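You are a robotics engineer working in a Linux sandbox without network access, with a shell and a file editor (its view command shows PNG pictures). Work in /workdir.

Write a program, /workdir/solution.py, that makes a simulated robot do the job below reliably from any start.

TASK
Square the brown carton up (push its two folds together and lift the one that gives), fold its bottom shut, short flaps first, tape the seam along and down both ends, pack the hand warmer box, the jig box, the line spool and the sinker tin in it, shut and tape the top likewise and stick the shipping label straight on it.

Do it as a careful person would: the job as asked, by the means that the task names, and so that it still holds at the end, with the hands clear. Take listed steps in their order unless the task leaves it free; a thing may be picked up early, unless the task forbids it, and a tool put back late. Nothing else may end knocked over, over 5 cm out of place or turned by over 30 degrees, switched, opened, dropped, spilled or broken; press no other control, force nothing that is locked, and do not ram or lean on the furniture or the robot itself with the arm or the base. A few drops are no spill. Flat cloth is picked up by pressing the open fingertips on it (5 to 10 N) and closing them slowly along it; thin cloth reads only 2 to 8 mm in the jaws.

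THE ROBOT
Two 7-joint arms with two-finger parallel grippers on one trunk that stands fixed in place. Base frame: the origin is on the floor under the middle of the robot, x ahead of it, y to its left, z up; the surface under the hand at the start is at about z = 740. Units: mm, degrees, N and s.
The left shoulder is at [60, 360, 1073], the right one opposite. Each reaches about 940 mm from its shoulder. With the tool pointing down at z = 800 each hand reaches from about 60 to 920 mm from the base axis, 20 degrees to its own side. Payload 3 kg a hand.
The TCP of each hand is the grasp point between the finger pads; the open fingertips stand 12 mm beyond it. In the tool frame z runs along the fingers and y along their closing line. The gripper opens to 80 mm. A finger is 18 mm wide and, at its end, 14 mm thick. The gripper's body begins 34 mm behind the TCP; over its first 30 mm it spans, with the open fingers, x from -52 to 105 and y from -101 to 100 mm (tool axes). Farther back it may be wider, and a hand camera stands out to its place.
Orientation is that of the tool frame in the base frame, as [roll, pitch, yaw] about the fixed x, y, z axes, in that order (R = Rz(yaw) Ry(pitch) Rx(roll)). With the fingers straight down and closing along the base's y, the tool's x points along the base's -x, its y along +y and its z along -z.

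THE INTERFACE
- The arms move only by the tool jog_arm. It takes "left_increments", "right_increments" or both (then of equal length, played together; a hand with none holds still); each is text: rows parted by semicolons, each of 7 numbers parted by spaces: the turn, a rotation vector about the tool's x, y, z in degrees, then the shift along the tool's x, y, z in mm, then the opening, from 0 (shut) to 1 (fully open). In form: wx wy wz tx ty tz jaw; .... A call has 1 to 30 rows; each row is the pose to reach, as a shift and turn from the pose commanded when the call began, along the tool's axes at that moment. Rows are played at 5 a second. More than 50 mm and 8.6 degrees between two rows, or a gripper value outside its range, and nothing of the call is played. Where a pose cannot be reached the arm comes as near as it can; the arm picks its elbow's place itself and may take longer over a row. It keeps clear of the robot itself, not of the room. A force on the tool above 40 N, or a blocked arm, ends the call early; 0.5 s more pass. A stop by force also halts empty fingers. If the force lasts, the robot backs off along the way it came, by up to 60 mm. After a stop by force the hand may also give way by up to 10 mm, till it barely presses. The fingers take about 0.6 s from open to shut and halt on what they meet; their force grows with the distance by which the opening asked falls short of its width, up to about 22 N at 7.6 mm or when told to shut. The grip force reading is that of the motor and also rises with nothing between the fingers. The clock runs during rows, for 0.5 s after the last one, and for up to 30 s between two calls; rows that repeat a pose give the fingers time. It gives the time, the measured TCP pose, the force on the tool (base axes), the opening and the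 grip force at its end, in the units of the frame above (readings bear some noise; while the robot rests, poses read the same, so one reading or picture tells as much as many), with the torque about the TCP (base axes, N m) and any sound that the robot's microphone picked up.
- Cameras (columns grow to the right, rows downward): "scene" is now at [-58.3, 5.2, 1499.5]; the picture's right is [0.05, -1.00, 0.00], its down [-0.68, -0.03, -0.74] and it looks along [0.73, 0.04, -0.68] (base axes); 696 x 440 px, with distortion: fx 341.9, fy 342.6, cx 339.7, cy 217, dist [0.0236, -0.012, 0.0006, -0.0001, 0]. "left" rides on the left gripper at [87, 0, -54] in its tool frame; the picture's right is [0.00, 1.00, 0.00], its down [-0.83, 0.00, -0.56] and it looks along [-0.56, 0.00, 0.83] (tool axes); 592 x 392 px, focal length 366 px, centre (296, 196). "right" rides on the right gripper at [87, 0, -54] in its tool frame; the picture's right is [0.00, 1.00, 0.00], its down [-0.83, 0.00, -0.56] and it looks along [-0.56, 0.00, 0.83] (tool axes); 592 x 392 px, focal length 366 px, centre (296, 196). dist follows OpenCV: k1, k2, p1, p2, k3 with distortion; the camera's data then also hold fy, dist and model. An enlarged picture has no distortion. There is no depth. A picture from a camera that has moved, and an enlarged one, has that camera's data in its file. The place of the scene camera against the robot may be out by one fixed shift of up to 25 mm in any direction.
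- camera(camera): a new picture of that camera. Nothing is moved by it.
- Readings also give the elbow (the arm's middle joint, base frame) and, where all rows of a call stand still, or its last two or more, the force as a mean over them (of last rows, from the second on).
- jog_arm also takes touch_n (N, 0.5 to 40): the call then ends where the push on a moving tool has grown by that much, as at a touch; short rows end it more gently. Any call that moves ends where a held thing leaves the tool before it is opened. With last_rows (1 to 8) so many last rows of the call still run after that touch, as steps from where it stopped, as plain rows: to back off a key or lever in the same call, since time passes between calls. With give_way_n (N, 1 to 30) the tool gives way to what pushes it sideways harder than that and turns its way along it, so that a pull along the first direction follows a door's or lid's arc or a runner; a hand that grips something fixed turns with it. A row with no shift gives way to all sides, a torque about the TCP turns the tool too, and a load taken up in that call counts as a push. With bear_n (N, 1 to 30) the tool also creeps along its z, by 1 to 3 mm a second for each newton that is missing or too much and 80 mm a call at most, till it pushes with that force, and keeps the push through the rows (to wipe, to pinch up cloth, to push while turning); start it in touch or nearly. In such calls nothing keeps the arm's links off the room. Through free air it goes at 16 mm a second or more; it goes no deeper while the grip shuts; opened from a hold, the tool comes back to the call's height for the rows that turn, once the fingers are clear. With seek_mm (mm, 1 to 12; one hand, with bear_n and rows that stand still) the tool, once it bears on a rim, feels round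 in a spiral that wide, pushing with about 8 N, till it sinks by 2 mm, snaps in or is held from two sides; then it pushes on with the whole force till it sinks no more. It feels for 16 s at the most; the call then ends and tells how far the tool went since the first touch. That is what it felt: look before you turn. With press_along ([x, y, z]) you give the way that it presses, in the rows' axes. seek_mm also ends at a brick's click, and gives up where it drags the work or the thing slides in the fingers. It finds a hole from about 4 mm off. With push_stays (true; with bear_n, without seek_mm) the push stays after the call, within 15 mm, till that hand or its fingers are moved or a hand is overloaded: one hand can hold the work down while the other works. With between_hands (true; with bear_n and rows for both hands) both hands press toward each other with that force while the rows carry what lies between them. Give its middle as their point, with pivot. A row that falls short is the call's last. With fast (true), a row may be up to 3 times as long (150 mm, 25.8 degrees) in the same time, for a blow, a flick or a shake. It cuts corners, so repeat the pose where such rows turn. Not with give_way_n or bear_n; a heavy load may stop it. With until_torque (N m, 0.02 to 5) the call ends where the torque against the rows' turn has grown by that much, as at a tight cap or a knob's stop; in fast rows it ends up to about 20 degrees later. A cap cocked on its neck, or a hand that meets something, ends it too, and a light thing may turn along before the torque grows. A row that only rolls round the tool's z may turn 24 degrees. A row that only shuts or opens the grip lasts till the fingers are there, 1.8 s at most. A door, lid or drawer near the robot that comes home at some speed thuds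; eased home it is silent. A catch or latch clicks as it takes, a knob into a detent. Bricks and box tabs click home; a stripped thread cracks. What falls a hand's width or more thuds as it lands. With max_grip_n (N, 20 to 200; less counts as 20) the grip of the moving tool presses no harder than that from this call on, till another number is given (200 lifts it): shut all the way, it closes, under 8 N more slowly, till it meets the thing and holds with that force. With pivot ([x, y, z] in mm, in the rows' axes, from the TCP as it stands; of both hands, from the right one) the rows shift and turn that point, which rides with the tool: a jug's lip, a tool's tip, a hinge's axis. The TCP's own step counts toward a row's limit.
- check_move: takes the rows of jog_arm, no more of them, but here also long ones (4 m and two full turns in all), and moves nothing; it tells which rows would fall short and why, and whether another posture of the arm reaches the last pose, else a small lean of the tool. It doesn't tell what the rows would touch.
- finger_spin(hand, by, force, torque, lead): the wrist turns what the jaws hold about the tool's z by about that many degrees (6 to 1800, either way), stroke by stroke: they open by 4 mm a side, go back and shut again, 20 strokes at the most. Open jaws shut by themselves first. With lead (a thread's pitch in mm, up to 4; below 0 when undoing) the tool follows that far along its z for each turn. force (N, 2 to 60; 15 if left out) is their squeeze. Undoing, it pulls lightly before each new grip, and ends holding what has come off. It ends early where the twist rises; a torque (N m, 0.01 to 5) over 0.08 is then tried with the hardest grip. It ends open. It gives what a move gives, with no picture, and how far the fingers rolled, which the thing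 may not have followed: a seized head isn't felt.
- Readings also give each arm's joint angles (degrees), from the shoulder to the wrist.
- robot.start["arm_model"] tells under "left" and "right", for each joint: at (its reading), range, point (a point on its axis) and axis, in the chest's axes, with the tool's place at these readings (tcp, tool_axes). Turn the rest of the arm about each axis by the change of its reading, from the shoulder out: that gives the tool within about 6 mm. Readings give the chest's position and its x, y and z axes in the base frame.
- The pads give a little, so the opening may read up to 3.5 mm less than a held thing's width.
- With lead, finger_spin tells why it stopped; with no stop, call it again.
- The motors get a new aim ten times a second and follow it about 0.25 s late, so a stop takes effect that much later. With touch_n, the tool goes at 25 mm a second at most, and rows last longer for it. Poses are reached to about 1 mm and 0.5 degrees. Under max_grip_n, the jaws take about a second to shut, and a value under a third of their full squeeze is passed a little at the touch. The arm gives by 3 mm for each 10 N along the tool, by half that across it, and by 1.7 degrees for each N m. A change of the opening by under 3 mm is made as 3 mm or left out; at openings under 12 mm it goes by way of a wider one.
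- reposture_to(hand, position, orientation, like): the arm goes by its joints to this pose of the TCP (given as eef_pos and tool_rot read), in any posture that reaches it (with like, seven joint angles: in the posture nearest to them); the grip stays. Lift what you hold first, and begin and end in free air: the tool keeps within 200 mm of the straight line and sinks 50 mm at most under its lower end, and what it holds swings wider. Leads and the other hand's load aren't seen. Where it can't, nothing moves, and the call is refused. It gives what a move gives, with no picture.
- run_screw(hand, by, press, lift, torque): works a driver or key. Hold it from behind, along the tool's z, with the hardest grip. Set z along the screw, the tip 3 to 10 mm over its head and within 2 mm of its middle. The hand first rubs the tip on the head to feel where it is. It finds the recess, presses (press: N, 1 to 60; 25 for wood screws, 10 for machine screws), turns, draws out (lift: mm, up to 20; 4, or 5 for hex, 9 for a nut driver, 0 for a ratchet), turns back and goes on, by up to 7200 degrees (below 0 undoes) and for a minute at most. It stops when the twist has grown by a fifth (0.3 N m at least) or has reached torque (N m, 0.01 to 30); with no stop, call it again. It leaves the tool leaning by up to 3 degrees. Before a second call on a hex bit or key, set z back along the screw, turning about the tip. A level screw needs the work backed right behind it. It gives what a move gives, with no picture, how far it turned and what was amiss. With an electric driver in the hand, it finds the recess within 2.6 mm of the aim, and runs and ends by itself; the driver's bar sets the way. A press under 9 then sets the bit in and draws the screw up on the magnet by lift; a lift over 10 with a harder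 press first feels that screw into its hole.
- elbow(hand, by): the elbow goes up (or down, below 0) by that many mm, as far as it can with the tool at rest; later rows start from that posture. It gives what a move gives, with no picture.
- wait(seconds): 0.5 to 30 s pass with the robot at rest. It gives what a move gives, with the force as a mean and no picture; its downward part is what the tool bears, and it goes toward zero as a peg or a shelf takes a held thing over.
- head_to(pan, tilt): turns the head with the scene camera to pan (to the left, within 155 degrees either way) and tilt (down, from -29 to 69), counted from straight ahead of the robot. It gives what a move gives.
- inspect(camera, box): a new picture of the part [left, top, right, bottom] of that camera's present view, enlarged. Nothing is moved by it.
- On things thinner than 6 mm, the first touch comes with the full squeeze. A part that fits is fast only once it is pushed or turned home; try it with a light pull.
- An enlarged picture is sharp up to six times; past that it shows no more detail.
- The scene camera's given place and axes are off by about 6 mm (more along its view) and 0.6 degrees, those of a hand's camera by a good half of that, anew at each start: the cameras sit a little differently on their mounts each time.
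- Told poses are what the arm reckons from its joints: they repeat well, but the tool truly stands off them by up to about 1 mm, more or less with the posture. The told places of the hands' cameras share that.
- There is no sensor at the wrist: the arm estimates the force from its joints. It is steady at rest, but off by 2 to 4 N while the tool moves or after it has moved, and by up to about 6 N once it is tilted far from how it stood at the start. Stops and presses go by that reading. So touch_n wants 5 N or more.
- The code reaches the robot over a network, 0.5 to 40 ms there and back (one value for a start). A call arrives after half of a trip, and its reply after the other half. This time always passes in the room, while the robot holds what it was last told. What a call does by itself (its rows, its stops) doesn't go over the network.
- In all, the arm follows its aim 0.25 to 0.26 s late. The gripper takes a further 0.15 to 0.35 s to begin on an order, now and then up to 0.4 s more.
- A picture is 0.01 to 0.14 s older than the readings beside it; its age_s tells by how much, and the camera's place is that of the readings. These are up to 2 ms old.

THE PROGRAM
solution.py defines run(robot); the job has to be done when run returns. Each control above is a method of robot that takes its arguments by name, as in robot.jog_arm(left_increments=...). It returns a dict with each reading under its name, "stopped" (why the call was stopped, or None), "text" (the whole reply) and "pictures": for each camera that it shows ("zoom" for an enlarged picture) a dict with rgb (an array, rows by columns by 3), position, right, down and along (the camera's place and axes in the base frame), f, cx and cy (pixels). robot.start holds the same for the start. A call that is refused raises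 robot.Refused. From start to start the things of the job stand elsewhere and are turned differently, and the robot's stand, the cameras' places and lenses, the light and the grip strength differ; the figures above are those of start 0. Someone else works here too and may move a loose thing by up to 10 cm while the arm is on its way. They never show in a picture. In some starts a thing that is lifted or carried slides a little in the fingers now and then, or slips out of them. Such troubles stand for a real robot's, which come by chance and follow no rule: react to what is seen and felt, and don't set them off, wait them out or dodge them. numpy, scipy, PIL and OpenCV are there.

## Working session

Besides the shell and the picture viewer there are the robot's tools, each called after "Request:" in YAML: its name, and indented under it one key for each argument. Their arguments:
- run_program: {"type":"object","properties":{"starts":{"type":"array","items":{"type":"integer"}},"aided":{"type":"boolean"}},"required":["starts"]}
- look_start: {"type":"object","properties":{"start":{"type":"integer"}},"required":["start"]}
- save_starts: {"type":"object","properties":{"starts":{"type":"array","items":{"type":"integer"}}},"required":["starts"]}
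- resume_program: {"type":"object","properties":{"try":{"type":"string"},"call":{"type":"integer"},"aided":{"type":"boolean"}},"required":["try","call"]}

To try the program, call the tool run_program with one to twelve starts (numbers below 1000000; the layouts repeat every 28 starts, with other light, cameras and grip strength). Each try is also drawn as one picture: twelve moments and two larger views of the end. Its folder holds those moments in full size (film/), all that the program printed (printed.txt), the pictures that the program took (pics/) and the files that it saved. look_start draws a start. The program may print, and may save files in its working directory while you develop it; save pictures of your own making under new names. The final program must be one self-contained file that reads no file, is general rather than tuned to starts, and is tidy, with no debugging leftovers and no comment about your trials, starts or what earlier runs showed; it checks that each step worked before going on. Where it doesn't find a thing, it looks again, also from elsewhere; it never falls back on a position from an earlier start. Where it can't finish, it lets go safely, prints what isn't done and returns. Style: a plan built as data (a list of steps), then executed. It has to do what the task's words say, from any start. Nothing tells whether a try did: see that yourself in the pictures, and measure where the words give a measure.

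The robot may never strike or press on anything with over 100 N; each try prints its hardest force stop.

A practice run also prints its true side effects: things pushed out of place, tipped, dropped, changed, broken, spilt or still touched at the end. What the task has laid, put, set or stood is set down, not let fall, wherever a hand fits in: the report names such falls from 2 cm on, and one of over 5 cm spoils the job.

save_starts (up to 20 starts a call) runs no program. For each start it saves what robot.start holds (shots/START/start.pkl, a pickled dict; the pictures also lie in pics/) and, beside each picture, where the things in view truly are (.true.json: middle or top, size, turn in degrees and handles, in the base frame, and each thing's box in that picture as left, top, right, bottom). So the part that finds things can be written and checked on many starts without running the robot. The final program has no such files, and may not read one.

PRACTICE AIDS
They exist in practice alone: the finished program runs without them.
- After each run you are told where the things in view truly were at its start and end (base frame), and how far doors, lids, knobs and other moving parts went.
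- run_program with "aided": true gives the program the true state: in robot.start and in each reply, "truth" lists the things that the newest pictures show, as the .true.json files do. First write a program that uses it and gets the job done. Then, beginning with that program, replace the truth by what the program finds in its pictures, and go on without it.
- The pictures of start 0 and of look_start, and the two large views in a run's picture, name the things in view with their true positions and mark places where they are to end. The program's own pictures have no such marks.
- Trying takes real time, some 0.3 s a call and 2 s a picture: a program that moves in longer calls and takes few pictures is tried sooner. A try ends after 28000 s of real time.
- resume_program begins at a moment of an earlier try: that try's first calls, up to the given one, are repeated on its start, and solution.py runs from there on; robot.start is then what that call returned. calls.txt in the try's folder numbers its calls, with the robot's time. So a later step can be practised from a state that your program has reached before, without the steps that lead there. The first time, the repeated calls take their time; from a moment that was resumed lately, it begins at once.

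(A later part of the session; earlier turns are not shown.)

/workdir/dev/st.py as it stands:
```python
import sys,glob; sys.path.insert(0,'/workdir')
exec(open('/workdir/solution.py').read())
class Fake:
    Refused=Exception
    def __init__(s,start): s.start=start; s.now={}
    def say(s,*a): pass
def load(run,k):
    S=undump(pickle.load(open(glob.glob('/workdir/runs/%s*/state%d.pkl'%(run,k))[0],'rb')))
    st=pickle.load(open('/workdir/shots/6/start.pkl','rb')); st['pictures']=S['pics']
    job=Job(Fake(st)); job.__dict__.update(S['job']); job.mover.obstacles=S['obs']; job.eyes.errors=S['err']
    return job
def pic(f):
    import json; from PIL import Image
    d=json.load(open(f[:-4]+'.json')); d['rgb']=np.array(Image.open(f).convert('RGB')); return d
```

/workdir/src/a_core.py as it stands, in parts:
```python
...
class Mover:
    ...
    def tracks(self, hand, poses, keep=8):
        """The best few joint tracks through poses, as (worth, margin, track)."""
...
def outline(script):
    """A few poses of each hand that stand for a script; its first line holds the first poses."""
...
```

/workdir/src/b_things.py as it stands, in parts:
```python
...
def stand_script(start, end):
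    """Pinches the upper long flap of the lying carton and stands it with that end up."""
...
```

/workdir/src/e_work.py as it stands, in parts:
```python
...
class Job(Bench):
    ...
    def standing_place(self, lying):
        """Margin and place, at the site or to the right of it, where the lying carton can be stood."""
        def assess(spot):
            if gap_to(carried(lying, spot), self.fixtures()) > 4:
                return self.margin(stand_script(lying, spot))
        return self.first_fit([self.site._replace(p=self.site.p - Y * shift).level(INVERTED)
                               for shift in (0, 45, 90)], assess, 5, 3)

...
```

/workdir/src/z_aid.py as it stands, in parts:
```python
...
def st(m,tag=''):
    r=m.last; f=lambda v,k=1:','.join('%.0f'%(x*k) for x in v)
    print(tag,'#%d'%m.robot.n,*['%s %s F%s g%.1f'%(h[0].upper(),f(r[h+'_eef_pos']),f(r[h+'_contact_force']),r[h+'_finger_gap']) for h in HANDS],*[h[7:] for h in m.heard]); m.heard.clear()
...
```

View /workdir/pics/m.png

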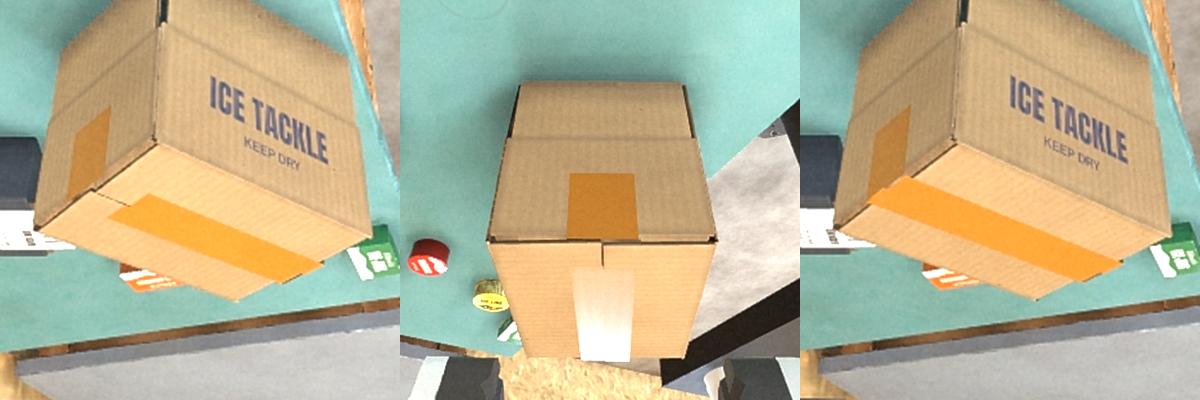

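```bash
cd /workdir; cat runs/0[67]*/log.txt | grep " q[-0-9]*,[-0-9]*,[-0-9]*,16[3-9]," | cut -c1-62 | awk '{print $3,$4,$5}' | sort | uniq | head -20; cat > /tmp/t7.py <<'E'
exec(open('/workdir/dev/st.py').read())
job=load('078_start20',3); c=job.carton
print(c, job.standing_place(c))
m,sp=job.standing_place(c)
s=stand_script(c,sp); 
for w,mg,tr in job.mover.tracks('right',outline(s)['right'],8): print(round(mg,1),tr[0].round(),tr[:,3].max().round())
E
python /tmp/t7.py
```

```text
rep r q-0,2,51,164,-80,87,44
rep r q-0,7,52,166,-93,93,63
rep r q-12,1,46,166,-62,97,35
rep r q-2,5,47,165,-80,96,42
rep r q-3,29,53,167,-107,117,63
rep r q-31,-6,47,163,-81,101,43
rep r q-4,46,50,167,-109,137,42
rep r q1,12,32,166,-94,119,74
rep r q10,7,42,166,-92,101,62
rep r q12,1,39,164,-77,103,42
rep r q12,10,34,165,-112,92,82
rep r q13,-1,30,166,-94,93,42
rep r q14,4,22,166,-110,93,53
rep r q2,11,50,163,-90,99,63
rep r q2,7,46,165,-87,98,62
rep r q21,4,20,166,-107,93,53
rep r q4,5,47,166,-87,93,64
rep r q40,-25,-1,166,-50,91,-46
rep r q40,-27,-2,166,-52,91,-44
rep r q44,-24,-8,164,-53,88,-45
Spot(p=array([ 555.27753012, -230.84168646,  818.5       ]), yaw=np.float64(90.32503951690721)) (np.float64(5.443694820555579), Spot(p=array([580., -80., 866.]), yaw=np.float64(118.0)))
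5.4 [  -6.   14.   59.  168. -106.  100.   82.] 168.0
4.6 [ -27.   32.   74.  169. -116.  117.   76.] 169.0
4.2 [ -30.   38.   75.  170. -121.  123.   73.] 170.0
3.5 [ -33.   43.   75.  170. -125.  127.   70.] 170.0
2.9 [ -35.   48.   75.  171. -130.  131.   67.] 171.0
2.4 [ -37.   51.   74.  172. -134.  134.   64.] 172.0
1.9 [ -38.   55.   74.  172. -138.  136.   61.] 172.0
1.4 [ -39.   58.   73.  173. -143.  138.   58.] 173.0
```

```bash
cd /workdir && wc -l src/* && cat mk.sh fin.sh && cat src/a_core*
```

```text
   606 src/a_core.py
   538 src/b_things.py
   379 src/c_seeing.py
   260 src/d_job.py
   815 src/e_work.py
    19 src/f_run.py
    26 src/x1.py
    33 src/x2.py
    23 src/x3.py
     8 src/x4.py
    28 src/x5.py
    13 src/x6.py
    51 src/z_aid.py
    78 src/z_run.py
  2877 total
#!/bin/bash
# mk.sh LAST TRIES [run step]
cd /workdir
R=None; [ -n "$3" ] && R="'$(ls -d /workdir/runs/$3*)/state$4.pkl'"
{ cat src/a_core.py src/b_things.py src/c_seeing.py src/d_job.py src/e_work.py src/z_aid.py src/z_run.py; echo "LAST=$1; TRIES=$2; RESUME=$R; AT=${5:-0}; PATCH=\"$6\""; } > solution.py
python -c "import ast;ast.parse(open('solution.py').read())"
#!/bin/bash
cd /workdir
cat src/a_core.py src/b_things.py src/c_seeing.py src/d_job.py src/e_work.py src/f_run.py | grep -v "^ *if DEV:" > solution.py
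python -c "import ast;ast.parse(open('solution.py').read())"
"""Square up, tape, pack, shut and label a carton with a two-armed robot.

Units are mm, degrees and N, in the robot's base frame. The job is the list PLAN at the end.
"""
import contextlib
import copy
import itertools
import math
from typing import NamedTuple

import cv2
import numpy as np
from scipy.optimize import least_squares, minimize
from scipy.spatial.transform import Rotation

# ---------------------------------------------------------------- geometry

X, Y, Z = np.eye(3)
HANDS = ("left", "right")
TABLE = 740.0


class Trouble(Exception):
    """A step did not go as it should."""


class NoWay(Trouble):
    """An arm can't get to where it is wanted."""


def vec(*values):
    return np.array(values, float)


def unit(v):
    return np.asarray(v, float) / np.linalg.norm(v)


def sind(angle):
    return math.sin(math.radians(angle))


def cosd(angle):
    return math.cos(math.radians(angle))


def wrap(angle, period=360.0):
    return (angle + period / 2) % period - period / 2


def heading(angle):
    return vec(cosd(angle), sind(angle), 0)


def bearing(v):
    return math.degrees(math.atan2(v[1], v[0]))


def rot(axis, angle):
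    return Rotation.from_rotvec(unit(axis) * math.radians(angle)).as_matrix()


def rots(axis, radians):
    return Rotation.from_rotvec(np.outer(radians, axis)).as_matrix()


def angle_between(first, second):
    return math.degrees(Rotation.from_matrix(first.T @ second).magnitude())


def frame(z, x=None, y=None):
    """Axes with the given z and with x (or y) as near as can be to the given one."""
    z = unit(z)
    x = unit(np.cross(y, z) if x is None else x - z * (x @ z))
    return np.column_stack([x, np.cross(z, x), z])


DOWN = frame(-Z, y=Y)


class Pose(NamedTuple):
    """A tool pose; a jaw of None keeps the opening."""
    p: np.ndarray
    R: np.ndarray
    jaw: float = None

    def moved(self, shift):
        return self._replace(p=self.p + shift)

    def raised(self, height):
        return self.moved(Z * height)

    def backed(self, distance):
        return self.moved(-self.R[:, 2] * distance)

    def opened(self, jaw):
        return self._replace(jaw=jaw)


class Box(NamedTuple):
    centre: np.ndarray
    R: np.ndarray
    half: np.ndarray

    def distance(self, points):
        beyond = np.abs((points - self.centre) @ self.R) - self.half
        return np.linalg.norm(np.maximum(beyond, 0), axis=-1)

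    def corners(self):
        signs = np.array(list(itertools.product((-1, 1), repeat=3)))
        return self.centre + (signs * self.half) @ self.R.T


def box_round(points, R):
    low, high = (points @ R).min(0), (points @ R).max(0)
    return Box(R @ (low + high) / 2, R, (high - low) / 2)


def standing_box(xy, yaw, length, width, height):
    return Box(vec(xy[0], xy[1], TABLE + height / 2), rot(Z, yaw), vec(length, width, height) / 2)


CAMERA = Pose(vec(87, 0, -54), frame(vec(-0.562, 0, 0.827), x=Y))


def look_pose(target, yaw, distance=400.0, slant=15.0):
    """The hand's pose from which its camera looks at a point."""
    axes = frame(heading(yaw) * sind(slant) - Z * cosd(slant), x=heading(yaw + 90))
    R = axes @ CAMERA.R.T
    return Pose(target - axes[:, 2] * distance - R @ CAMERA.p, R)


def between(start, end, step, turn):
    """Poses from start (left out) to end, at most step and turn apart."""
    spin = Rotation.from_matrix(start.R.T @ end.R).as_rotvec()
    count = max(1, math.ceil(np.linalg.norm(end.p - start.p) / step),
                math.ceil(math.degrees(np.linalg.norm(spin)) / turn))
    jaw = start.jaw if end.jaw is None else end.jaw
    return [Pose(start.p + (end.p - start.p) * k,
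                 start.R @ Rotation.from_rotvec(spin * k).as_matrix(), jaw)
            for k in np.arange(1, count + 1) / count]


# ---------------------------------------------------------------- the arms as a model

LIMITS = np.array([[-164, 164], [-99, 99], [-164, 164], [6, 174],
                   [-164, 164], [-33, 179], [-209, 119]], float)


def rod(start, end, radius):
    """A row of balls (x, y, z, radius)."""
    count = int(math.dist(start, end) / radius) + 2
    return np.column_stack([np.linspace(start, end, count), np.full(count, radius)])


LINK_BALLS = [
    rod((0, 0, 120), (0, 0, 316), 65),
    np.vstack([rod((0, -50, 0), (0, 50, 0), 62), rod((-82.5, 0, 60), (-82.5, 0, 270), 56)]),
    np.vstack([rod((0, 0, -110), (0, 0, 0), 62), rod((0, -40, 0), (0, 40, 0), 52)]),
    np.vstack([rod((0, 0, 0), (-88, 0, 0), 52), rod((-88, 0, -35), (-88, 0, 55), 48)])]
LINK_COUNT = sum(map(len, LINK_BALLS))


def hand_balls(jaw):
    side = 40 * jaw + 7
    return np.vstack([
        rod((0, -80, -55), (0, 80, -55), 23), rod((0, -75, -85), (0, 75, -85), 26),
        rod((30, 0, -70), (88, 0, -64), 19), rod((-36, 0, -58), (-36, 0, -70), 18),
        rod((0, side, -30), (0, side, 3), 10), rod((0, -side, -30), (0, -side, 3), 10)])


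def placed(balls, p, R):
    return np.column_stack([p + balls[:, :3] @ R.T, balls[:, 3]])


class Arm:
    """Kinematics of one arm; joint angles come in rows of seven."""

    def __init__(self, hand):
        self.side = 1 if hand == "right" else -1
        self.signs = vec(self.side, 1, self.side, 1, self.side, 1, self.side)
        self.shoulder = vec(60, -360 * self.side, 1073)

    def chain(self, joints):
        """Frames of the upper arm, the forearm, the two wrist links and the tool."""
        q = np.radians(np.atleast_2d(joints)) * self.signs
        shoulder = np.tile(self.shoulder, (len(q), 1))
        upper = rots(Z, q[:, 0]) @ rots(Y, q[:, 1]) @ rots(Z, q[:, 2])
        elbow = shoulder + upper @ vec(82.5, 0, 316)
        fore = upper @ rots(Y, q[:, 3])
        wrist = elbow + fore @ vec(-82.5, 0, 384)
        rolled = fore @ rots(Z, q[:, 4])
        bent = rolled @ rots(Y, q[:, 5])
        return [(shoulder, upper), (elbow, fore), (wrist, rolled), (wrist, bent),
                (wrist + bent @ vec(-88, 0, 207), bent @ rots(Z, q[:, 6]))]

    def tool(self, joints):
        p, R = self.chain(joints)[-1]
        return Pose(p[0], R[0])

    def balls(self, joints, tool_balls):
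        """Centres (postures x balls x 3) and radii of balls that cover the arm."""
        parts = LINK_BALLS + [tool_balls]
        centres = [p[:, None] + part[:, :3] @ R.transpose(0, 2, 1)
                   for (p, R), part in zip(self.chain(joints), parts)]
        return np.concatenate(centres, 1), np.concatenate([part[:, 3] for part in parts])

    def ease(self, joints):
        """Degrees left to a joint limit, a stretched arm, a straight wrist or a low elbow."""
        q = np.atleast_2d(joints)
        (shoulder, _), (elbow, _), (wrist, _) = self.chain(q)[:3]
        reach = np.linalg.norm(wrist - shoulder, axis=1)
        along = (wrist - shoulder) / reach[:, None]
        out, up = elbow - shoulder, Z - along * along[:, 2:]
        swivel = np.degrees(np.arctan2((np.cross(up, out) * along).sum(1), (up * out).sum(1)))
        swivel *= self.side
        return np.min([np.minimum(q - LIMITS[:, 0], LIMITS[:, 1] - q).min(1), q[:, 3] - 30,
                       (718 - reach) * 0.5, q[:, 5] * 1.3 + 2, (95 - swivel) * 0.6, (swivel + 65) * 0.6], axis=0)

    def postures(self, pose, step=3):
        """All the joint angles that reach a pose, in steps of the last joint."""
        q7 = np.radians(np.arange(*LIMITS[6], step)) * self.side
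        bent = pose.R @ rots(Z, -q7)
        reach = pose.p - bent @ vec(-88, 0, 207) - self.shoulder
        a, b = math.hypot(82.5, 316), math.hypot(82.5, 384)
        with np.errstate(invalid="ignore"):
            q4 = np.arccos(((reach ** 2).sum(1) - a * a - b * b) / (2 * a * b))
            q4 += math.atan2(82.5, 316) + math.atan2(82.5, 384)
            across = 82.5 * np.cos(q4) - 316 * np.sin(q4) - 82.5
            ahead = 82.5 * np.sin(q4) + 316 * np.cos(q4) + 384
            seen = np.einsum("nji,nj->ni", bent, reach)
            q5 = np.arcsin(-seen[:, 1] / across)
        keep = np.tile(np.flatnonzero(np.isfinite(q5)), 2)
        if not len(keep):
            return np.zeros((0, 7))
        q5 = np.where(np.arange(len(keep)) < len(keep) / 2, q5[keep], np.pi - q5[keep])
        q4, q7, seen = q4[keep], q7[keep], seen[keep]
        q6 = np.arctan2(across[keep] * np.cos(q5), ahead[keep]) - np.arctan2(seen[:, 0], seen[:, 2])
        upper = bent[keep] @ rots(Y, -q6) @ rots(Z, -q5) @ rots(Y, -q4)
        q1 = np.arctan2(upper[:, 1, 2], upper[:, 0, 2])
        q2 = np.arccos(np.clip(upper[:, 2, 2], -1, 1))
        q3 = np.arctan2(upper[:, 2, 1], -upper[:, 2, 0])
        back = np.abs(q1) > np.pi / 2
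        q = np.degrees([q1 + np.pi * back, np.where(back, -q2, q2), q3 + np.pi * back, q4, q5, q6])
        q = np.column_stack([wrap(q.T), np.degrees(q7)]) * self.signs
        return q[self.ease(q) > 0]

    def follow(self, joints, poses):
        """Tracks (postures x poses x 7) of least joint motion through poses, and their misses."""
        q = np.array(np.atleast_2d(joints), float)
        tracks, miss = [q], np.zeros(len(q))
        for start, end in zip(poses, poses[1:]):
            for pose in between(start, end, 20, 5) + [end]:
                (shoulder, upper), (elbow, fore), (wrist, rolled), (_, bent), (p, R) = self.chain(q)
                turn = np.radians(q[:, 0]) * self.side
                axes = np.stack([np.tile(Z, (len(q), 1)),
                                 np.column_stack([-np.sin(turn), np.cos(turn), 0 * turn]),
                                 upper[:, :, 2], fore[:, :, 1], fore[:, :, 2], rolled[:, :, 1],
                                 bent[:, :, 2]], 1) * self.signs[:, None]
                levers = p[:, None] - np.stack([shoulder] * 3 + [elbow, wrist, wrist, p], 1)
                jac = np.concatenate([np.cross(axes, levers) / 300, axes], 2)
                spin = Rotation.from_matrix(pose.R @ R.transpose(0, 2, 1)).as_rotvec()
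                error = np.concatenate([(pose.p - p) / 300, spin], 1)
                normal = jac.transpose(0, 2, 1) @ jac + 1e-3 * np.eye(6)
                q = q + np.degrees(jac @ np.linalg.solve(normal, error[..., None]))[..., 0]
            miss = np.maximum(miss, np.abs(error).max(1) * 300)
            tracks.append(q)
        return np.stack(tracks, 1), miss


ARMS = {hand: Arm(hand) for hand in HANDS}
ROOM = [Box(vec(-90, 0, 1000), np.eye(3), vec(130, 150, 620)),
        Box(vec(1400, 0, 1200), np.eye(3), vec(270, 2000, 800)),
        Box(vec(900, 1030, 500), np.eye(3), vec(500, 500, 450)),
        Box(vec(900, -1500, 500), np.eye(3), vec(500, 500, 450))]

# The carton's flaps are folded out of the way as the hands go, so the links may come nearer to it.
CARTON, FOLDED_AWAY = "carton", 25.0
# The robot keeps its arms this far apart; what a hand holds may come nearer by the allowance.
ARMS_APART, LOAD_ALLOWANCE = 35.0, 22.0


def other(hand):
    return HANDS[hand == "left"]


def clearances(centres, radii, boxes):
    """Gaps (... x obstacles) from sets of balls to the table and to each box."""
    gaps = [centres[..., 2] - TABLE] + [box.distance(centres) for box in boxes]
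    return np.stack([(gap - radii).min(-1) for gap in gaps], -1)


def gap_to(balls, boxes):
    return min(((box.distance(balls[:, :3]) - balls[:, 3]).min() for box in boxes), default=math.inf)


def ball_gap(first, first_radii, second, second_radii):
    squares = ((first ** 2).sum(-1)[..., None] + (second ** 2).sum(-1)[..., None, :]
               - 2 * first @ np.swapaxes(second, -1, -2))
    return (np.sqrt(np.maximum(squares, 0)) - first_radii[:, None] - second_radii).min((-1, -2))


def joint_line(start, end, step=3.0):
    return np.linspace(start, end, int(np.abs(end - start).max() / step) + 2)


def search_path(start, goal, free, rng):
    """A list of postures joined by free lines in joint space, or None."""
    trees = [([start], [None]), ([goal], [None])]

    def grow(tree, target, reach):
        nodes, parents = tree
        near = int(np.linalg.norm(np.array(nodes) - target, axis=1).argmin())
        way = target - nodes[near]
        node = nodes[near] + way * min(1, reach / max(np.abs(way).max(), 1e-9))
        if not free(nodes[near], node):
            return False
        nodes.append(node)
        parents.append(near)
        return True

    def branch(tree):
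        index, way = len(tree[0]) - 1, []
        while index is not None:
            way.append(tree[0][index])
            index = tree[1][index]
        return way

    for attempt in range(1500):
        grown, joined = trees[attempt % 2], trees[1 - attempt % 2]
        target = start + (goal - start) * rng.random() + rng.normal(0, 15 + attempt / 25, 7)
        target = np.clip(target, LIMITS[:, 0] + 8, LIMITS[:, 1] - 8)
        if grow(grown, target, 40) and grow(joined, grown[0][-1], 400):
            way = branch(trees[0])[::-1] + branch(trees[1])[1:]
            break
    else:
        return None
    short = [start]
    while len(way) > 1:
        way = way[next(k for k in range(len(way) - 1, 0, -1) if k == 1 or free(way[0], way[k])):]
        short.append(way[0])
    return short


# ---------------------------------------------------------------- moving the robot

class Mover:
    """Plays poses on the robot, and plans postures and free paths among known obstacles."""

    def __init__(self, robot):
        self.robot = robot
        self.last = robot.start
        self.heard = []
        self.obstacles = {}
        self.load = dict.fromkeys(HANDS)
        self.aim = {hand: self.measured(hand).opened(min(1.0, self.gap(hand) / 80)) for hand in HANDS}
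        self.rng = np.random.default_rng(0)

    def measured(self, hand):
        R = Rotation.from_euler("xyz", self.last[hand + "_tool_rot"], degrees=True).as_matrix()
        return Pose(vec(*self.last[hand + "_eef_pos"]), R)

    def joints(self, hand):
        return vec(*self.last[hand + "_joint angles"])

    def force(self, hand):
        return vec(*self.last[hand + "_contact_force"])

    def gap(self, hand):
        return self.last[hand + "_finger_gap"]

    def note(self, reply):
        self.last = reply
        self.heard += [line for line in reply["text"].split("\n") if line.startswith("heard")]

    def has_heard(self, sound):
        return any(sound in line for line in self.heard)

    def settle(self, hands):
        for hand in hands:
            self.aim[hand] = self.measured(hand).opened(self.aim[hand].jaw)

    def wait(self, seconds):
        self.note(self.robot.wait(seconds=seconds))

    def move(self, step=45, turn=8, touch=None, **ways):
        """Moves hands through their poses, in step with each other; True if a touch ended it."""
        rows = {hand: [] for hand in ways}
        reached = {hand: self.aim[hand] for hand in ways}
        for poses in zip(*ways.values()):
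            legs = {hand: between(reached[hand], pose, step, turn) for hand, pose in zip(ways, poses)}
            count = max(map(len, legs.values()))
            for hand, leg in legs.items():
                rows[hand] += leg + leg[-1:] * (count - len(leg))
                reached[hand] = leg[-1]
        for first in range(0, len(rows[next(iter(ways))]), 30):
            if self.play({hand: way[first:first + 30] for hand, way in rows.items()}, touch):
                return True
        return False

    def play(self, rows, touch):
        request = {} if touch is None else {"touch_n": touch}
        for hand, way in rows.items():
            p, R, _ = self.aim[hand]
            numbers = [[*Rotation.from_matrix(R.T @ row.R).as_rotvec(degrees=True),
                        *R.T @ (row.p - p), row.jaw] for row in way]
            request[hand + "_increments"] = "; ".join(
                " ".join("%.3f" % number for number in row) for row in numbers)
        self.note(self.robot.jog_arm(**request))
        for hand, way in rows.items():
            self.aim[hand] = way[-1]
        stopped = self.last["stopped"]
        if stopped and "as much as was asked" in stopped:
            self.settle(rows)
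            return True
        if stopped:
            self.settle(HANDS if "limit" in stopped else rows)
            raise Trouble(stopped.split("(the")[0])
        for hand in rows:
            slack = 8 + 0.6 * np.linalg.norm(self.force(hand))
            measured = self.measured(hand)
            if (np.linalg.norm(measured.p - self.aim[hand].p) > slack
                    or angle_between(measured.R, self.aim[hand].R) > 6):
                self.settle([hand])
                raise Trouble("the %s hand fell short of its pose" % hand)
        return False

    def shift(self, hand, by, **options):
        return self.move(**{hand: [self.aim[hand].moved(by)]}, **options)

    def grip(self, **jaws):
        """Sets openings and gives the fingers their time."""
        if any(self.aim[hand].jaw != jaw for hand, jaw in jaws.items()):
            self.move(**{hand: [self.aim[hand].opened(jaw)] * 4 for hand, jaw in jaws.items()})

    def boxes(self, ignore=()):
        return ROOM + [box for name, boxes in self.obstacles.items() if name not in ignore
                       for box in boxes]

    def tool_balls(self, hand, allowance=0.0):
        balls, load = hand_balls(self.aim[hand].jaw), self.load[hand]
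        return balls if load is None else np.vstack([balls, load - (0, 0, 0, allowance)])

    def body(self, hand, joints=None, allowance=0.0):
        joints = self.joints(hand) if joints is None else joints
        return ARMS[hand].balls(joints, self.tool_balls(hand, allowance))

    def tracks(self, hand, poses, keep=8):
        """The best few joint tracks through poses, as (worth, margin, track)."""
        arm = ARMS[hand]
        starts = arm.postures(poses[0])
        if not len(starts):
            return []
        tracks, miss = arm.follow(starts, poses)
        flat = tracks.reshape(-1, 7)
        centres, radii = arm.balls(flat, hand_balls(0))
        links = centres[:, :LINK_COUNT], radii[:LINK_COUNT]
        room = np.minimum(clearances(*links, self.boxes(ignore=(CARTON,))).min(-1),
                          clearances(*links, self.boxes()).min(-1) + FOLDED_AWAY)
        margin = np.minimum(arm.ease(flat), room - 5).reshape(len(starts), -1).min(1)
        margin -= np.maximum(miss - 3, 0) * 5
        worth = (np.minimum(margin, 22) + 0.15 * margin
                 - 0.025 * np.abs(starts - self.joints(hand)).max(1))
        return [(worth[k], margin[k], tracks[k]) for k in np.argsort(-worth)[:keep]]

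    def choose(self, **ways):
        """Margin and first postures for hands that are to pass through their poses together."""
        options = {hand: self.tracks(hand, poses, 14) for hand, poses in ways.items()}
        bodies = {hand: [self.body(hand, track, LOAD_ALLOWANCE) for _, _, track in found]
                  for hand, found in options.items()}
        best = (-math.inf, -math.inf, None)
        for picks in itertools.product(*(range(len(found)) for found in options.values())):
            chosen = {hand: options[hand][k] for hand, k in zip(ways, picks)}
            worth = sum(option[0] for option in chosen.values())
            margin = min(option[1] for option in chosen.values())
            if len(ways) == 2:
                (first, first_radii), (second, second_radii) = (
                    bodies[hand][k] for hand, k in zip(ways, picks))
                links = slice(LINK_COUNT)
                apart = min(ball_gap(first[:, links], first_radii[links], second, second_radii).min(),
                            ball_gap(first, first_radii, second[:, links], second_radii[links]).min())
                apart -= ARMS_APART
                worth, margin = worth + min(apart, 25), min(margin, apart)
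            if worth > best[0]:
                best = (worth, margin, {hand: option[2][0] for hand, option in chosen.items()})
        return best[1:]

    def path(self, hand, goal, refused):
        """A short free path to a posture that keeps away from the refused ones, or None."""
        start, boxes = self.joints(hand), self.boxes()
        others, other_radii = self.body(other(hand))

        def gaps(joints):
            centres, radii = self.body(hand, joints)
            apart = ball_gap(centres, radii, others[0], other_radii) - 30
            ahead = centres[:, LINK_COUNT:, 0].min(1) - 150
            return np.column_stack([clearances(centres, radii, boxes), apart, ahead])

        ends = np.array([start, goal])
        room = gaps(ends)
        need = np.minimum(room, 45) - 3

        def free(first, second):
            line = joint_line(first, second)
            if any(np.abs(line - posture).max(1).min() < min(20, np.abs(ends - posture).max(1).min() - 1)
                   for posture in refused):
                return False
            away = np.stack([np.abs(line - end).max(1) for end in ends])
            allowed = np.minimum(need[:, None] + 0.7 * np.maximum(away - 6, 0)[..., None], 42)
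            return bool((gaps(line) >= allowed.min(0)).all())

        def length(way):
            joints = np.vstack([joint_line(a, b) for a, b in zip(way, way[1:])])
            tool = ARMS[hand].chain(joints)[-1][0]
            return 10 * len(joints) + np.linalg.norm(np.diff(tool, axis=0), axis=1).sum()

        if room[1, -2] < -12:
            return None
        if free(start, goal):
            return [start, goal]
        ways = [search_path(start, goal, free, self.rng) for _ in range(4)]
        return min((way for way in ways if way), key=length, default=None)

    def travel(self, hand, goal):
        """Takes an arm to a posture through free air; False if there is no way."""
        refused = []
        for step in (50, 50, 25, 70, 35):
            way = self.path(hand, goal, refused)
            if way is None:
                return False
            try:
                for first, second in zip(way, way[1:]):
                    for joints in joint_line(first, second, step)[1:]:
                        self.reposture(hand, joints)
                return True
            except self.robot.Refused:
                refused.append(joints)
        return False

    def reposture(self, hand, joints):
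        pose = ARMS[hand].tool(joints)
        self.note(self.robot.reposture_to(
            hand=hand, position=pose.p.tolist(), like=joints.tolist(),
            orientation=Rotation.from_matrix(pose.R).as_euler("xyz", degrees=True).tolist()))
        self.aim[hand] = pose.opened(self.aim[hand].jaw)
        if self.last["stopped"]:
            self.settle([hand])
            raise Trouble(self.last["stopped"].split("(the")[0])

    def park(self, *hands):
        """Takes arms out to their own sides, clear of the head's view, their cameras on the work."""
        for hand in hands + hands[:-1]:
            pose = look_pose(vec(620, -40, 820), 70 * ARMS[hand].side, 680, 54)
            if np.linalg.norm(self.aim[hand].p - pose.p) > 5:
                self.travel(hand, self.choose(**{hand: [pose]})[1][hand])

    def begin(self, **ways):
        """Brings hands to their first poses, in postures from which the others can be reached."""
        margin, postures = self.choose(**ways)
        if margin < -8:
            raise NoWay("the poses are out of reach")
        self.grip(**{hand: poses[0].jaw for hand, poses in ways.items() if poses[0].jaw is not None})
        for hand, goal in postures.items():
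            if not self.travel(hand, goal):
                self.park(other(hand))
                if not self.travel(hand, goal):
                    raise NoWay("there is no free way for the %s hand" % hand)
        for hand, poses in ways.items():
            if np.linalg.norm(self.aim[hand].p - poses[0].p) > 1:
                if not self.travel(hand, postures[hand]):
                    raise NoWay("there is no free way for the %s hand" % hand)

    def perform(self, script, ready=False):
        """Plays a script: a list of dicts, each the arguments of a move, or a wait."""
        if not ready:
            self.begin(**outline(script))
            script = script[1:]
        for line in script:
            if "wait" in line:
                self.wait(line["wait"])
            elif self.move(**line):
                raise Trouble("a hand ran into something")


def outline(script):
    """A few poses of each hand that stand for a script; its first line holds the first poses."""
    ways = {hand: list(poses) for hand, poses in script[0].items()}
    for line in script[1:]:
        count = max(len(line.get(hand, ())) for hand in HANDS)
        for k in sorted({round(k) for k in np.linspace(0, count - 1, 2 + count // 4)} if count else ()):
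            for hand, way in ways.items():
                way.append(line[hand][k] if hand in line else way[-1])
    return ways


def sweep(script):
    """The balls that the hands pass through in a script."""
    return np.vstack([placed(hand_balls(pose.jaw), pose.p, pose.R)
                      for line in script for hand in HANDS for pose in line.get(hand, ())])


def footprint(box):
    """Low balls that cover the ground under a box."""
    spans = [np.linspace(-half, half, int(half / 12) + 2) for half in box.half[:2] - 10]
    points = box.centre + np.array(list(itertools.product(*spans, [0]))) @ box.R.T
    return np.column_stack([points[:, :2], np.tile((TABLE + 15, 14), (len(points), 1))])
```

```bash
cd /workdir && sed -n 1,420p src/e_work.py
```

```text
# ---------------------------------------------------------------- the work

SHORT_SPREAD, LONG_SPREAD = 80.0, 88.0
ROLLS = (0, -9, 9, -17, 17)


def work_scripts(site):
    """What the hands are to do at the place where the carton stands; spreading its flaps turns it a little."""
    inverted, upright = site.level(INVERTED), site.level(UPRIGHT)
    turned = upright._replace(yaw=site.yaw - 5)
    scripts = [packing_script(turned, item) for item in ITEMS.values()]
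    scripts += [long_flaps_script(turned, -52), short_flaps_script(turned, -46),
                long_flaps_script(inverted), short_flaps_script(inverted),
                spread_script(upright, True, LONG_SPREAD), spread_script(upright, False, SHORT_SPREAD)]
    return scripts + [taping_script(upright), taping_script(inverted)]


def carried(start, end, box=lambda spot: standing_box(spot.p, spot.yaw, 207, 200, 0)):
    """Balls for the ground that the carton passes over."""
    return np.vstack([footprint(box(start.toward(end, share))) for share in (0, 0.33, 0.67, 1)])


class Job(Bench):
    """The steps of the job. Each checks what it did, and can be tried again after Trouble."""

    def __init__(self, robot):
        super().__init__(robot)
        self.site = self.gun_home = None
        self.gun_at_home, self.gun_seen = True, None
        self.reserved = np.zeros((0, 4))
        self.held, self.packed, self.cramped = dict.fromkeys(HANDS), set(), set()
        self.grasp = GUN_GRASP
        self.label_hold, self.label_laid = None, False

    # ---- choosing places

    def margin(self, *scripts, enough=-math.inf):
        """The least margin of reach in the scripts; it stops at the first that hasn't enough."""
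        least = math.inf
        for script in scripts:
            least = min(least, self.mover.choose(**outline(script))[0])
            if least < enough:
                break
        return least

    def fixtures(self):
        return [box for name in (FEEDER, LABEL, LEAFLET) for box in self.mover.obstacles.get(name, ())]

    def first_fit(self, options, assess, enough, tries):
        """The first option that assess gives enough, else the best of those tried; None is no try."""
        obstacles = self.mover.obstacles
        self.mover.obstacles = {name: obstacles.get(name, []) for name in (FEEDER, LABEL, LEAFLET)}
        best = (-8, None)
        for option in options:
            worth = assess(option)
            if worth is not None:
                best, tries = max(best, (worth, option), key=lambda pair: pair[0]), tries - 1
                if worth >= enough or not tries:
                    break
        self.mover.obstacles = obstacles
        return best

    def standing_place(self, lying):
        """Margin and place, at the site or to the right of it, where the lying carton can be stood."""
        def assess(spot):
            if gap_to(carried(lying, spot), self.fixtures()) > 4:
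                return self.margin(stand_script(lying, spot))
        return self.first_fit([self.site._replace(p=self.site.p - Y * shift).level(INVERTED)
                               for shift in (0, 45, 90)], assess, 5, 3)

    def lying_places(self, near):
        shifts = sorted(itertools.product(range(-50, 71, 30), range(-120, 61, 35)),
                        key=lambda shift: math.dist(shift, (25, -40)))
        spots = [Spot(near.p + vec(*shift, 0), 95).level(LYING) for shift in shifts]
        return [spot for spot in spots if self.on_table(spot.p) > 70]

    def lying_place(self, carton, tries=12):
        """Margin and place for the carton to lie, half way through being turned over."""
        def assess(spot):
            script = tumble_script(carton.level(INVERTED), spot)
            if gap_to(np.vstack([sweep(script), carried(carton, spot)]), self.fixtures()) > 8:
                margin = self.margin(script)
                return margin if margin < -8 else min(margin, self.standing_place(spot)[0])
        return self.first_fit(self.lying_places(carton), assess, 5, tries)

    def squaring_place(self):
        """Where the flat carton is to be squared up, and how far off their middles its folds are pushed."""
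        def assess(option):
            flat, offset = option
            room = squaring_room(flat, offset, first)
            if flat is now:
                return self.margin(squaring_script(flat, offset, first)) if gap_to(room, self.fixtures()) > 3 else None
            if gap_to(room, self.fixtures()) > 14 and gap_to(carried(now, flat, flat_box), feeder) > 0:
                return min(self.margin(squaring_script(flat, offset, first), drag_script(now, flat)),
                           self.standing_place(flat.level(LYING))[0]) - 2

        now, first = self.carton.level(TABLE), self.form.corner * (self.form.corner > 8)
        feeder = self.mover.obstacles[FEEDER]
        places = [now._replace(p=now.at(*shift)) for shift in itertools.product(range(-200, 201, 20), range(-90, 61, 15))]
        places = sorted((flat for flat in places if not first and self.on_table(flat.p) > 90),
                        key=lambda flat: math.dist(flat.p, now.p))
        options = [(now, 0), (now, -15)] + [(flat, 0) for flat in places]
        option = self.first_fit(options, assess, 4, 40)[1]
        if not option:
            raise Trouble("there is no room to square the carton up")
        return (*option, option[0] is not now)

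    def choose_site(self):
        """Picks where the carton is to stand, and reserves the room that the work will take."""
        model = np.vstack([*map(sweep, work_scripts(Spot(np.zeros(3), 0))),
                           footprint(standing_box((0, 0), 0, 230, 180, 0))])
        model = model[model[:, 2] - model[:, 3] < TABLE + 130]

        def assess(site):
            if self.on_table(site.p) < 80 or gap_to(placed(model, site.p, yawed(site.yaw)), self.fixtures()) < 12:
                return None
            self.site = site
            margin = self.margin(*work_scripts(site), enough=0)
            return margin if margin < 0 else min(margin, self.lying_place(site, 5)[0] + 3)

        def awkwardness(site):
            x, y, _ = site.p
            return math.hypot((x - 590) / 60, (y + 60) / 80, max(0, 130 - self.on_table(site.p)) / 28)

        sites = [Spot(vec(x, y, 0), np.interp(x, [590, 680], [118, 123]))
                 for x in range(530, 701, 10) for y in range(-160, 41, 20)]
        self.site = self.first_fit(sorted(sites, key=awkwardness), assess, 7, 40)[1]
        lying = self.site and self.lying_place(self.site)[1]
        if not lying:
            raise Trouble("there is no place to work on the carton")
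        self.gun_home = self.spots[GUN]
        self.reserved = np.vstack([
            placed(model, self.site.p, yawed(self.site.yaw)), carried(self.carton, self.site),
            sweep(tumble_script(self.site.level(INVERTED), lying)), carried(self.site, lying),
            footprint(lying_box(lying)), footprint(carton_box(self.site.level(UPRIGHT), spread=75))])

    def free_spot(self, name, avoid):
        """A near place for a thing that is out of the way, and where it can be put and taken again."""
        now = self.spots.get(name) or Spot(self.mover.aim[self.hand_for(name)].p, 0).level(KINDS[name].z)
        others = [(box, 75 if key in ITEMS else 125) for key, boxes in self.mover.obstacles.items()
                  if key not in (name, CARTON) for box in boxes]
        shoulder = ARMS[self.hand_for(name)].shoulder
        yaws = (10, -60, 70) if name == GUN else (0, 90)
        spots = [Spot(vec(x, y, now.p[2]), yaw) for x in range(400, 881, 20) for y in range(-860, 501, 20)
                 for yaw in yaws if 380 < math.dist((x, y), shoulder[:2]) < 770]
        for spot in sorted(spots, key=lambda spot: math.dist(spot.p, now.p)):
            boxes = self.boxes(name, spot)
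            if (all(box.distance(spot.p) > room for box, room in others)
                    and all(self.on_table(corner) > 15 for box in boxes for corner in box.corners())
                    and self.is_clear(name, spot, avoid, 20) and self.suits(name, spot)):
                return spot
        raise Trouble("there is no free place for the %s" % name)

    # ---- taking and putting

    @staticmethod
    def hand_for(name):
        return "right" if name == GUN else "left"

    @staticmethod
    def grasps(name, spot, rolls=(0,), grasp=GUN_GRASP):
        if name == GUN:
            return [gun_grasp_pose(spot, grasp, roll) for roll in rolls]
        item = ITEMS[name]
        return [item_grasp(item, spot, turn, roll) for roll in rolls
                for turn in range(0, 360, 30 if item.round else 180)]

    @staticmethod
    def hand_room(pose, boxes):
        """The gap between obstacles and a hand that comes straight down to a pose."""
        balls = placed(hand_balls(pose.jaw), pose.p, pose.R)
        return gap_to(np.vstack([balls + (0, 0, up, 0) for up in range(0, 131, 26)]), boxes)

    def best_grasp(self, name, poses):
        """Worth and index of the pose with room for the hand, within easy reach, and upright if it can be."""
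        hand, boxes = self.hand_for(name), self.mover.boxes(ignore=(name,))
        carton = self.mover.obstacles[CARTON]
        worths = [min(self.hand_room(pose, boxes), self.hand_room(pose, carton) / 2, 8) * 3
                  - 50 * abs(pose.R[2, 1]) - angle_between(pose.R, DOWN) / 30 for pose in poses]
        return max((worths[k] + min(self.mover.choose(**{hand: [poses[k].raised(130), poses[k]]})[0], 15), k)
                   for k in np.argsort(worths)[::-1][:8])

    def leeway(self, name, *where):
        """The margin of room and of reach at the best of some grasps."""
        poses = self.grasps(name, *where)
        pose = poses[self.best_grasp(name, poses)[1]]
        return min(self.hand_room(pose, self.mover.boxes(ignore=(name,))) + 2,
                   self.mover.choose(**{self.hand_for(name): [pose.raised(130), pose]})[0] + 5)

    def suits(self, name, spot):
        return all(self.leeway(name, spot, (0,), grasp) >= 0 for grasp in (GUN_GRASP, self.grasp))

    def is_clear(self, name, spot, avoid, gap):
        """Whether a thing there is out of the way, and can be taken while the carton stands open."""
        spots = [self.site] + [self.carton] * (self.form.z == UPRIGHT)
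        spread = [carton_box(spot.level(UPRIGHT), 58, 72) for spot in spots]
        return (gap_to(avoid, self.boxes(name, spot)) > gap
                and max(self.hand_room(pose, spread) for pose in self.grasps(name, spot)) > gap + 10)

    @staticmethod
    def thickness(name):
        return GUN_WIDTH if name == GUN else ITEMS[name].width if name in ITEMS else 0

    def holds(self, hand):
        return self.mover.gap(hand) > self.thickness(self.held[hand]) - 6

    def check_hold(self, hand):
        if not self.holds(hand):
            raise Trouble("the %s isn't in the fingers" % self.held[hand])

    def topple(self, name):
        """Lays a thing that has landed on its edge flat again; the gun goes on its plate."""
        hand, spot, boxes = self.hand_for(name), self.spots[name], self.mover.boxes(ignore=(name,))
        R = yawed(spot.yaw) @ self.tipped[name].rest
        if name == GUN:
            middle, thickness, ways = spot.p + R @ ROLL, ROLL_WIDTH, [-R[:, 2]]
            boxes += self.mover.obstacles[GUN][:2]
        else:
            middle, thickness, ways = spot.p, ITEMS[name].height, [-R[:, 2], R[:, 2]]
        scripts = [topple_script(hand, middle, thickness, way, side) for way in ways for side in (1, -1)]
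        self.mover.perform(max(scripts, key=lambda script: min(self.margin(script), gap_to(sweep(script), boxes))))
        self.forget(name)

    def draw_out(self, name):
        """Draws a thing that the fingers can't get round to where they can."""
        def way_room(end):
            return min(gap_to(footprint(box._replace(centre=box.centre + (end.p - spot.p) * share)), boxes)
                       for box in self.boxes(name, spot) for share in (0.3, 0.65, 1))

        def worth(end):
            grasps = self.gun_grasps() if name == GUN else [None]
            return max(self.leeway(name, end, ROLLS, grasp) for grasp in grasps) - math.dist(end.p, spot.p) / 40

        hand, spot, boxes = self.hand_for(name), self.spots[name], self.mover.boxes(ignore=(name,))
        top = (spot.at(up=ITEMS[name].height / 2) if name in ITEMS else
               spot.at(37, 7.5, 29) if name in self.tipped else spot.at(37, -7.5, 23))
        ends = [spot._replace(p=spot.p + heading(way) * length) for way in range(0, 360, 30) for length in (60, 120)]
        ends = [end for end in ends if self.on_table(end.p) > 70 and way_room(end) >= min(way_room(spot), 0)]
        shift = max(ends, key=worth, default=spot).p - spot.p
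        scripts = [draw_script(hand, top, shift, yaw, lean) for lean in (10, 25, 40) for yaw in range(0, 360, 30)]
        scripts.sort(key=lambda script: -min(gap_to(sweep(script), boxes), 8))
        script = next((script for script in scripts if self.margin(script) > -4), None)
        if not ends or not script:
            raise Trouble("the %s lies where the hand can't get at it" % name)
        self.mover.perform(script)
        self.cramped.discard(name)
        if not self.examine(name, top + shift):
            self.forget(name)

    def approach(self, name, rolls):
        """Brings the open hand close over a thing, looking on the way; its grasp, or None if it isn't there."""
        def grasps():
            return self.grasps(name, self.spots[name], rolls, self.grasp)

        def stays(within):
            spot = self.spots[name]
            if not self.locate(name, [self.eyes.whole(hand)]):
                self.forget(name)
                return False
            return math.dist(self.spots[name].p, spot.p) < within and abs(self.spots[name].yaw - spot.yaw) < within

        mover, hand = self.mover, self.hand_for(name)
        choice = self.best_grasp(name, grasps())[1]
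        grasp = grasps()[choice]
        mover.begin(**{hand: [grasp.raised(170 if name == GUN else 130), grasp]})
        if not stays(12):
            return None
        spot, grasp = self.spots[name], grasps()[choice]
        mover.move(**{hand: [grasp.raised(100), grasp.raised(40)]}, step=30)
        if name not in self.tipped and not stays(8):
            mover.shift(hand, Z * 100)
            return None
        self.note(name, spot)
        return grasp

    def pick_up(self, name, rolls):
        """Lifts a thing; False if it wasn't where it had been."""
        mover, hand = self.mover, self.hand_for(name)
        grasp = self.approach(name, rolls)
        if not grasp:
            return False
        if mover.move(**{hand: [grasp]}, touch=9):
            if mover.aim[hand].p[2] > grasp.p[2] + (2 if name == GUN else 5):
                self.cramped.add(name)
                raise Trouble("the hand came down on something beside the %s" % name)
            mover.shift(hand, Z)
        mover.grip(**{hand: 0.0})
        if abs(mover.gap(hand) - self.thickness(name)) > 6:
            mover.grip(**{hand: grasp.jaw})
            raise Trouble("the fingers missed the %s" % name)
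        self.held[hand] = name
        self.cramped.discard(name)
        if name == GUN:
            self.gun_home = self.spots[GUN] if self.gun_at_home else self.gun_home
            self.gun_at_home, self.gun_seen = False, self.eyes.whole(hand)
        self.forget(name)
        mover.load[hand] = gun_load(self.grasp) if name == GUN else item_load(ITEMS[name])
        mover.shift(hand, Z * 30, step=8)
        mover.shift(hand, Z * 100, step=25)
        self.check_hold(hand)
        return True

    def turning_place(self):
        """Scripts for turning the gun over, low above a free part of the table if they can be."""
        boxes = self.mover.boxes()
        places = itertools.product((1020, 1100, 1180), range(-200, 401, 75), range(450, 701, 50), (80, 110), (1, -1))
        for z, y, x, yaw, side in places:
            handle = Spot(vec(x, y, z), yaw)
            if self.on_table(handle.p) > 70 and self.extent.distance(handle.level(TABLE).p) > 110:
                scripts = turning_scripts(handle, side)
                room = np.vstack([sweep(sum(scripts, [])), rod(handle.p, handle.at(up=-130), 90)])
                if gap_to(room, boxes) > 25 and self.margin(sum(scripts, [])) > 6:
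                    return scripts
        raise Trouble("there is no room to turn the tape gun over")

    def turn_gun_over(self):
        give, take_back, leave = self.turning_place()
        self.mover.begin(**outline(give + take_back))
        self.check_hold("right")
        for script, hand in ((give[1:], "left"), (take_back, "right")):
            self.mover.perform(script, True)
            self.held[hand] = GUN
            self.check_hold(hand)
            self.let_go(other(hand), 0.6)
        self.grasp = overturned(self.grasp)
        self.mover.load["right"] = gun_load(self.grasp)
        self.mover.perform(leave, True)

    def gun_grasps(self):
        return OVERTURNED_GRASPS if GUN in self.tipped else GUN_GRASPS

    def rearrange(self, name):
        """Gets a thing that can't be taken in the usual way to a better place; the gun by another grasp."""
        def leeway(grasp):
            return min(self.leeway(GUN, self.spots[GUN], ROLLS, grasp), 5)

        if name == GUN:
            self.grasp = max(self.gun_grasps(), key=leeway)
        if name != GUN or leeway(self.grasp) < 5 * (name in self.cramped):
            self.draw_out(name)
        elif self.pick_up(GUN, ROLLS):
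            if self.grasp is OVERTURNED_GRASPS[0]:
                self.turn_gun_over()
            self.put_down(GUN)

    def take(self, name):
        rolls = (0,) if name == GUN else ROLLS
        for _ in range(8):
            if name in self.held.values():
                return
            self.grasp = GUN_GRASP
            if name not in self.spots:
                self.find(name)
            if name in self.tipped and self.tipped[name].on_edge:
                self.topple(name)
            elif name in self.tipped or self.leeway(name, self.spots[name], rolls) < 6 * (name in self.cramped):
                self.rearrange(name)
            else:
                self.pick_up(name, rolls)
        if name not in self.held.values():
            raise Trouble("the %s can't be taken" % name)

    def let_go(self, hand, jaw):
        self.mover.grip(**{hand: jaw})
        self.held[hand] = self.mover.load[hand] = None

    def put(self, name, spot):
        mover, hand = self.mover, self.hand_for(name)
        poses = self.grasps(name, spot, (0,), self.grasp)
        pose = poses[self.best_grasp(name, poses)[1]]
        shut = pose.opened(0.0)
        mover.begin(**{hand: [shut.raised(130), shut]})
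        self.check_hold(hand)
        mover.move(**{hand: [shut.raised(30)]}, step=25)
        mover.move(**{hand: [shut.raised(-8 if name == GUN else -1)]}, touch=8)
        self.let_go(hand, pose.jaw)
        if name == GUN and is_overturned(self.grasp):
            self.tipped[GUN] = rests(GUN)[-1]
        self.note(name, spot)
        mover.shift(hand, Z * 40, step=15)
        mover.shift(hand, Z * (130 if name == GUN else 90))
        if not self.locate(name, [self.eyes.whole(hand)]) or math.dist(self.spots[name].p, spot.p) > 25:
            raise Trouble("the %s isn't where it was put" % name)
        self.gun_at_home |= spot is self.gun_home and name not in self.tipped

    def resting_place(self, name):
        """A place out of the way for a thing; the gun's own, unless that is needed or hard to reach."""
        avoid = np.vstack([self.reserved, footprint(self.extent)])
        if name == GUN and gap_to(avoid, gun_boxes(self.gun_home)) > 5 and self.suits(GUN, self.gun_home):
            return self.gun_home
        return self.free_spot(name, avoid)

    def put_down(self, name):
        self.put(name, self.resting_place(name))

    def make_room(self, *balls):
        """Moves loose things out of the given room, and out of the room that is reserved."""
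        avoid = np.vstack([self.reserved, *balls])
        for _ in range(8):
            names = [name for name in (*ITEMS, GUN) if name in self.spots
                     and not self.is_clear(name, self.spots[name], avoid, 5)]
            if not names:
                return
            name = max(names, key=lambda name: self.best_grasp(name, self.grasps(name, self.spots[name]))[0])
            self.take(name)
            self.put(name, self.free_spot(name, np.vstack([avoid, footprint(self.extent)])))
        raise Trouble("things keep getting in the way")

    # ---- the carton

    def ready(self, script_for, form=None, spot=None):
        """Brings the hands to the start of a script and sees that the carton is still there."""
        for _ in range(3):
            script = script_for(self.carton)
            self.mover.begin(**outline(script))
            if self.carton_unmoved():
                self.expect(form or self.form, spot)
                return script[1:]
```

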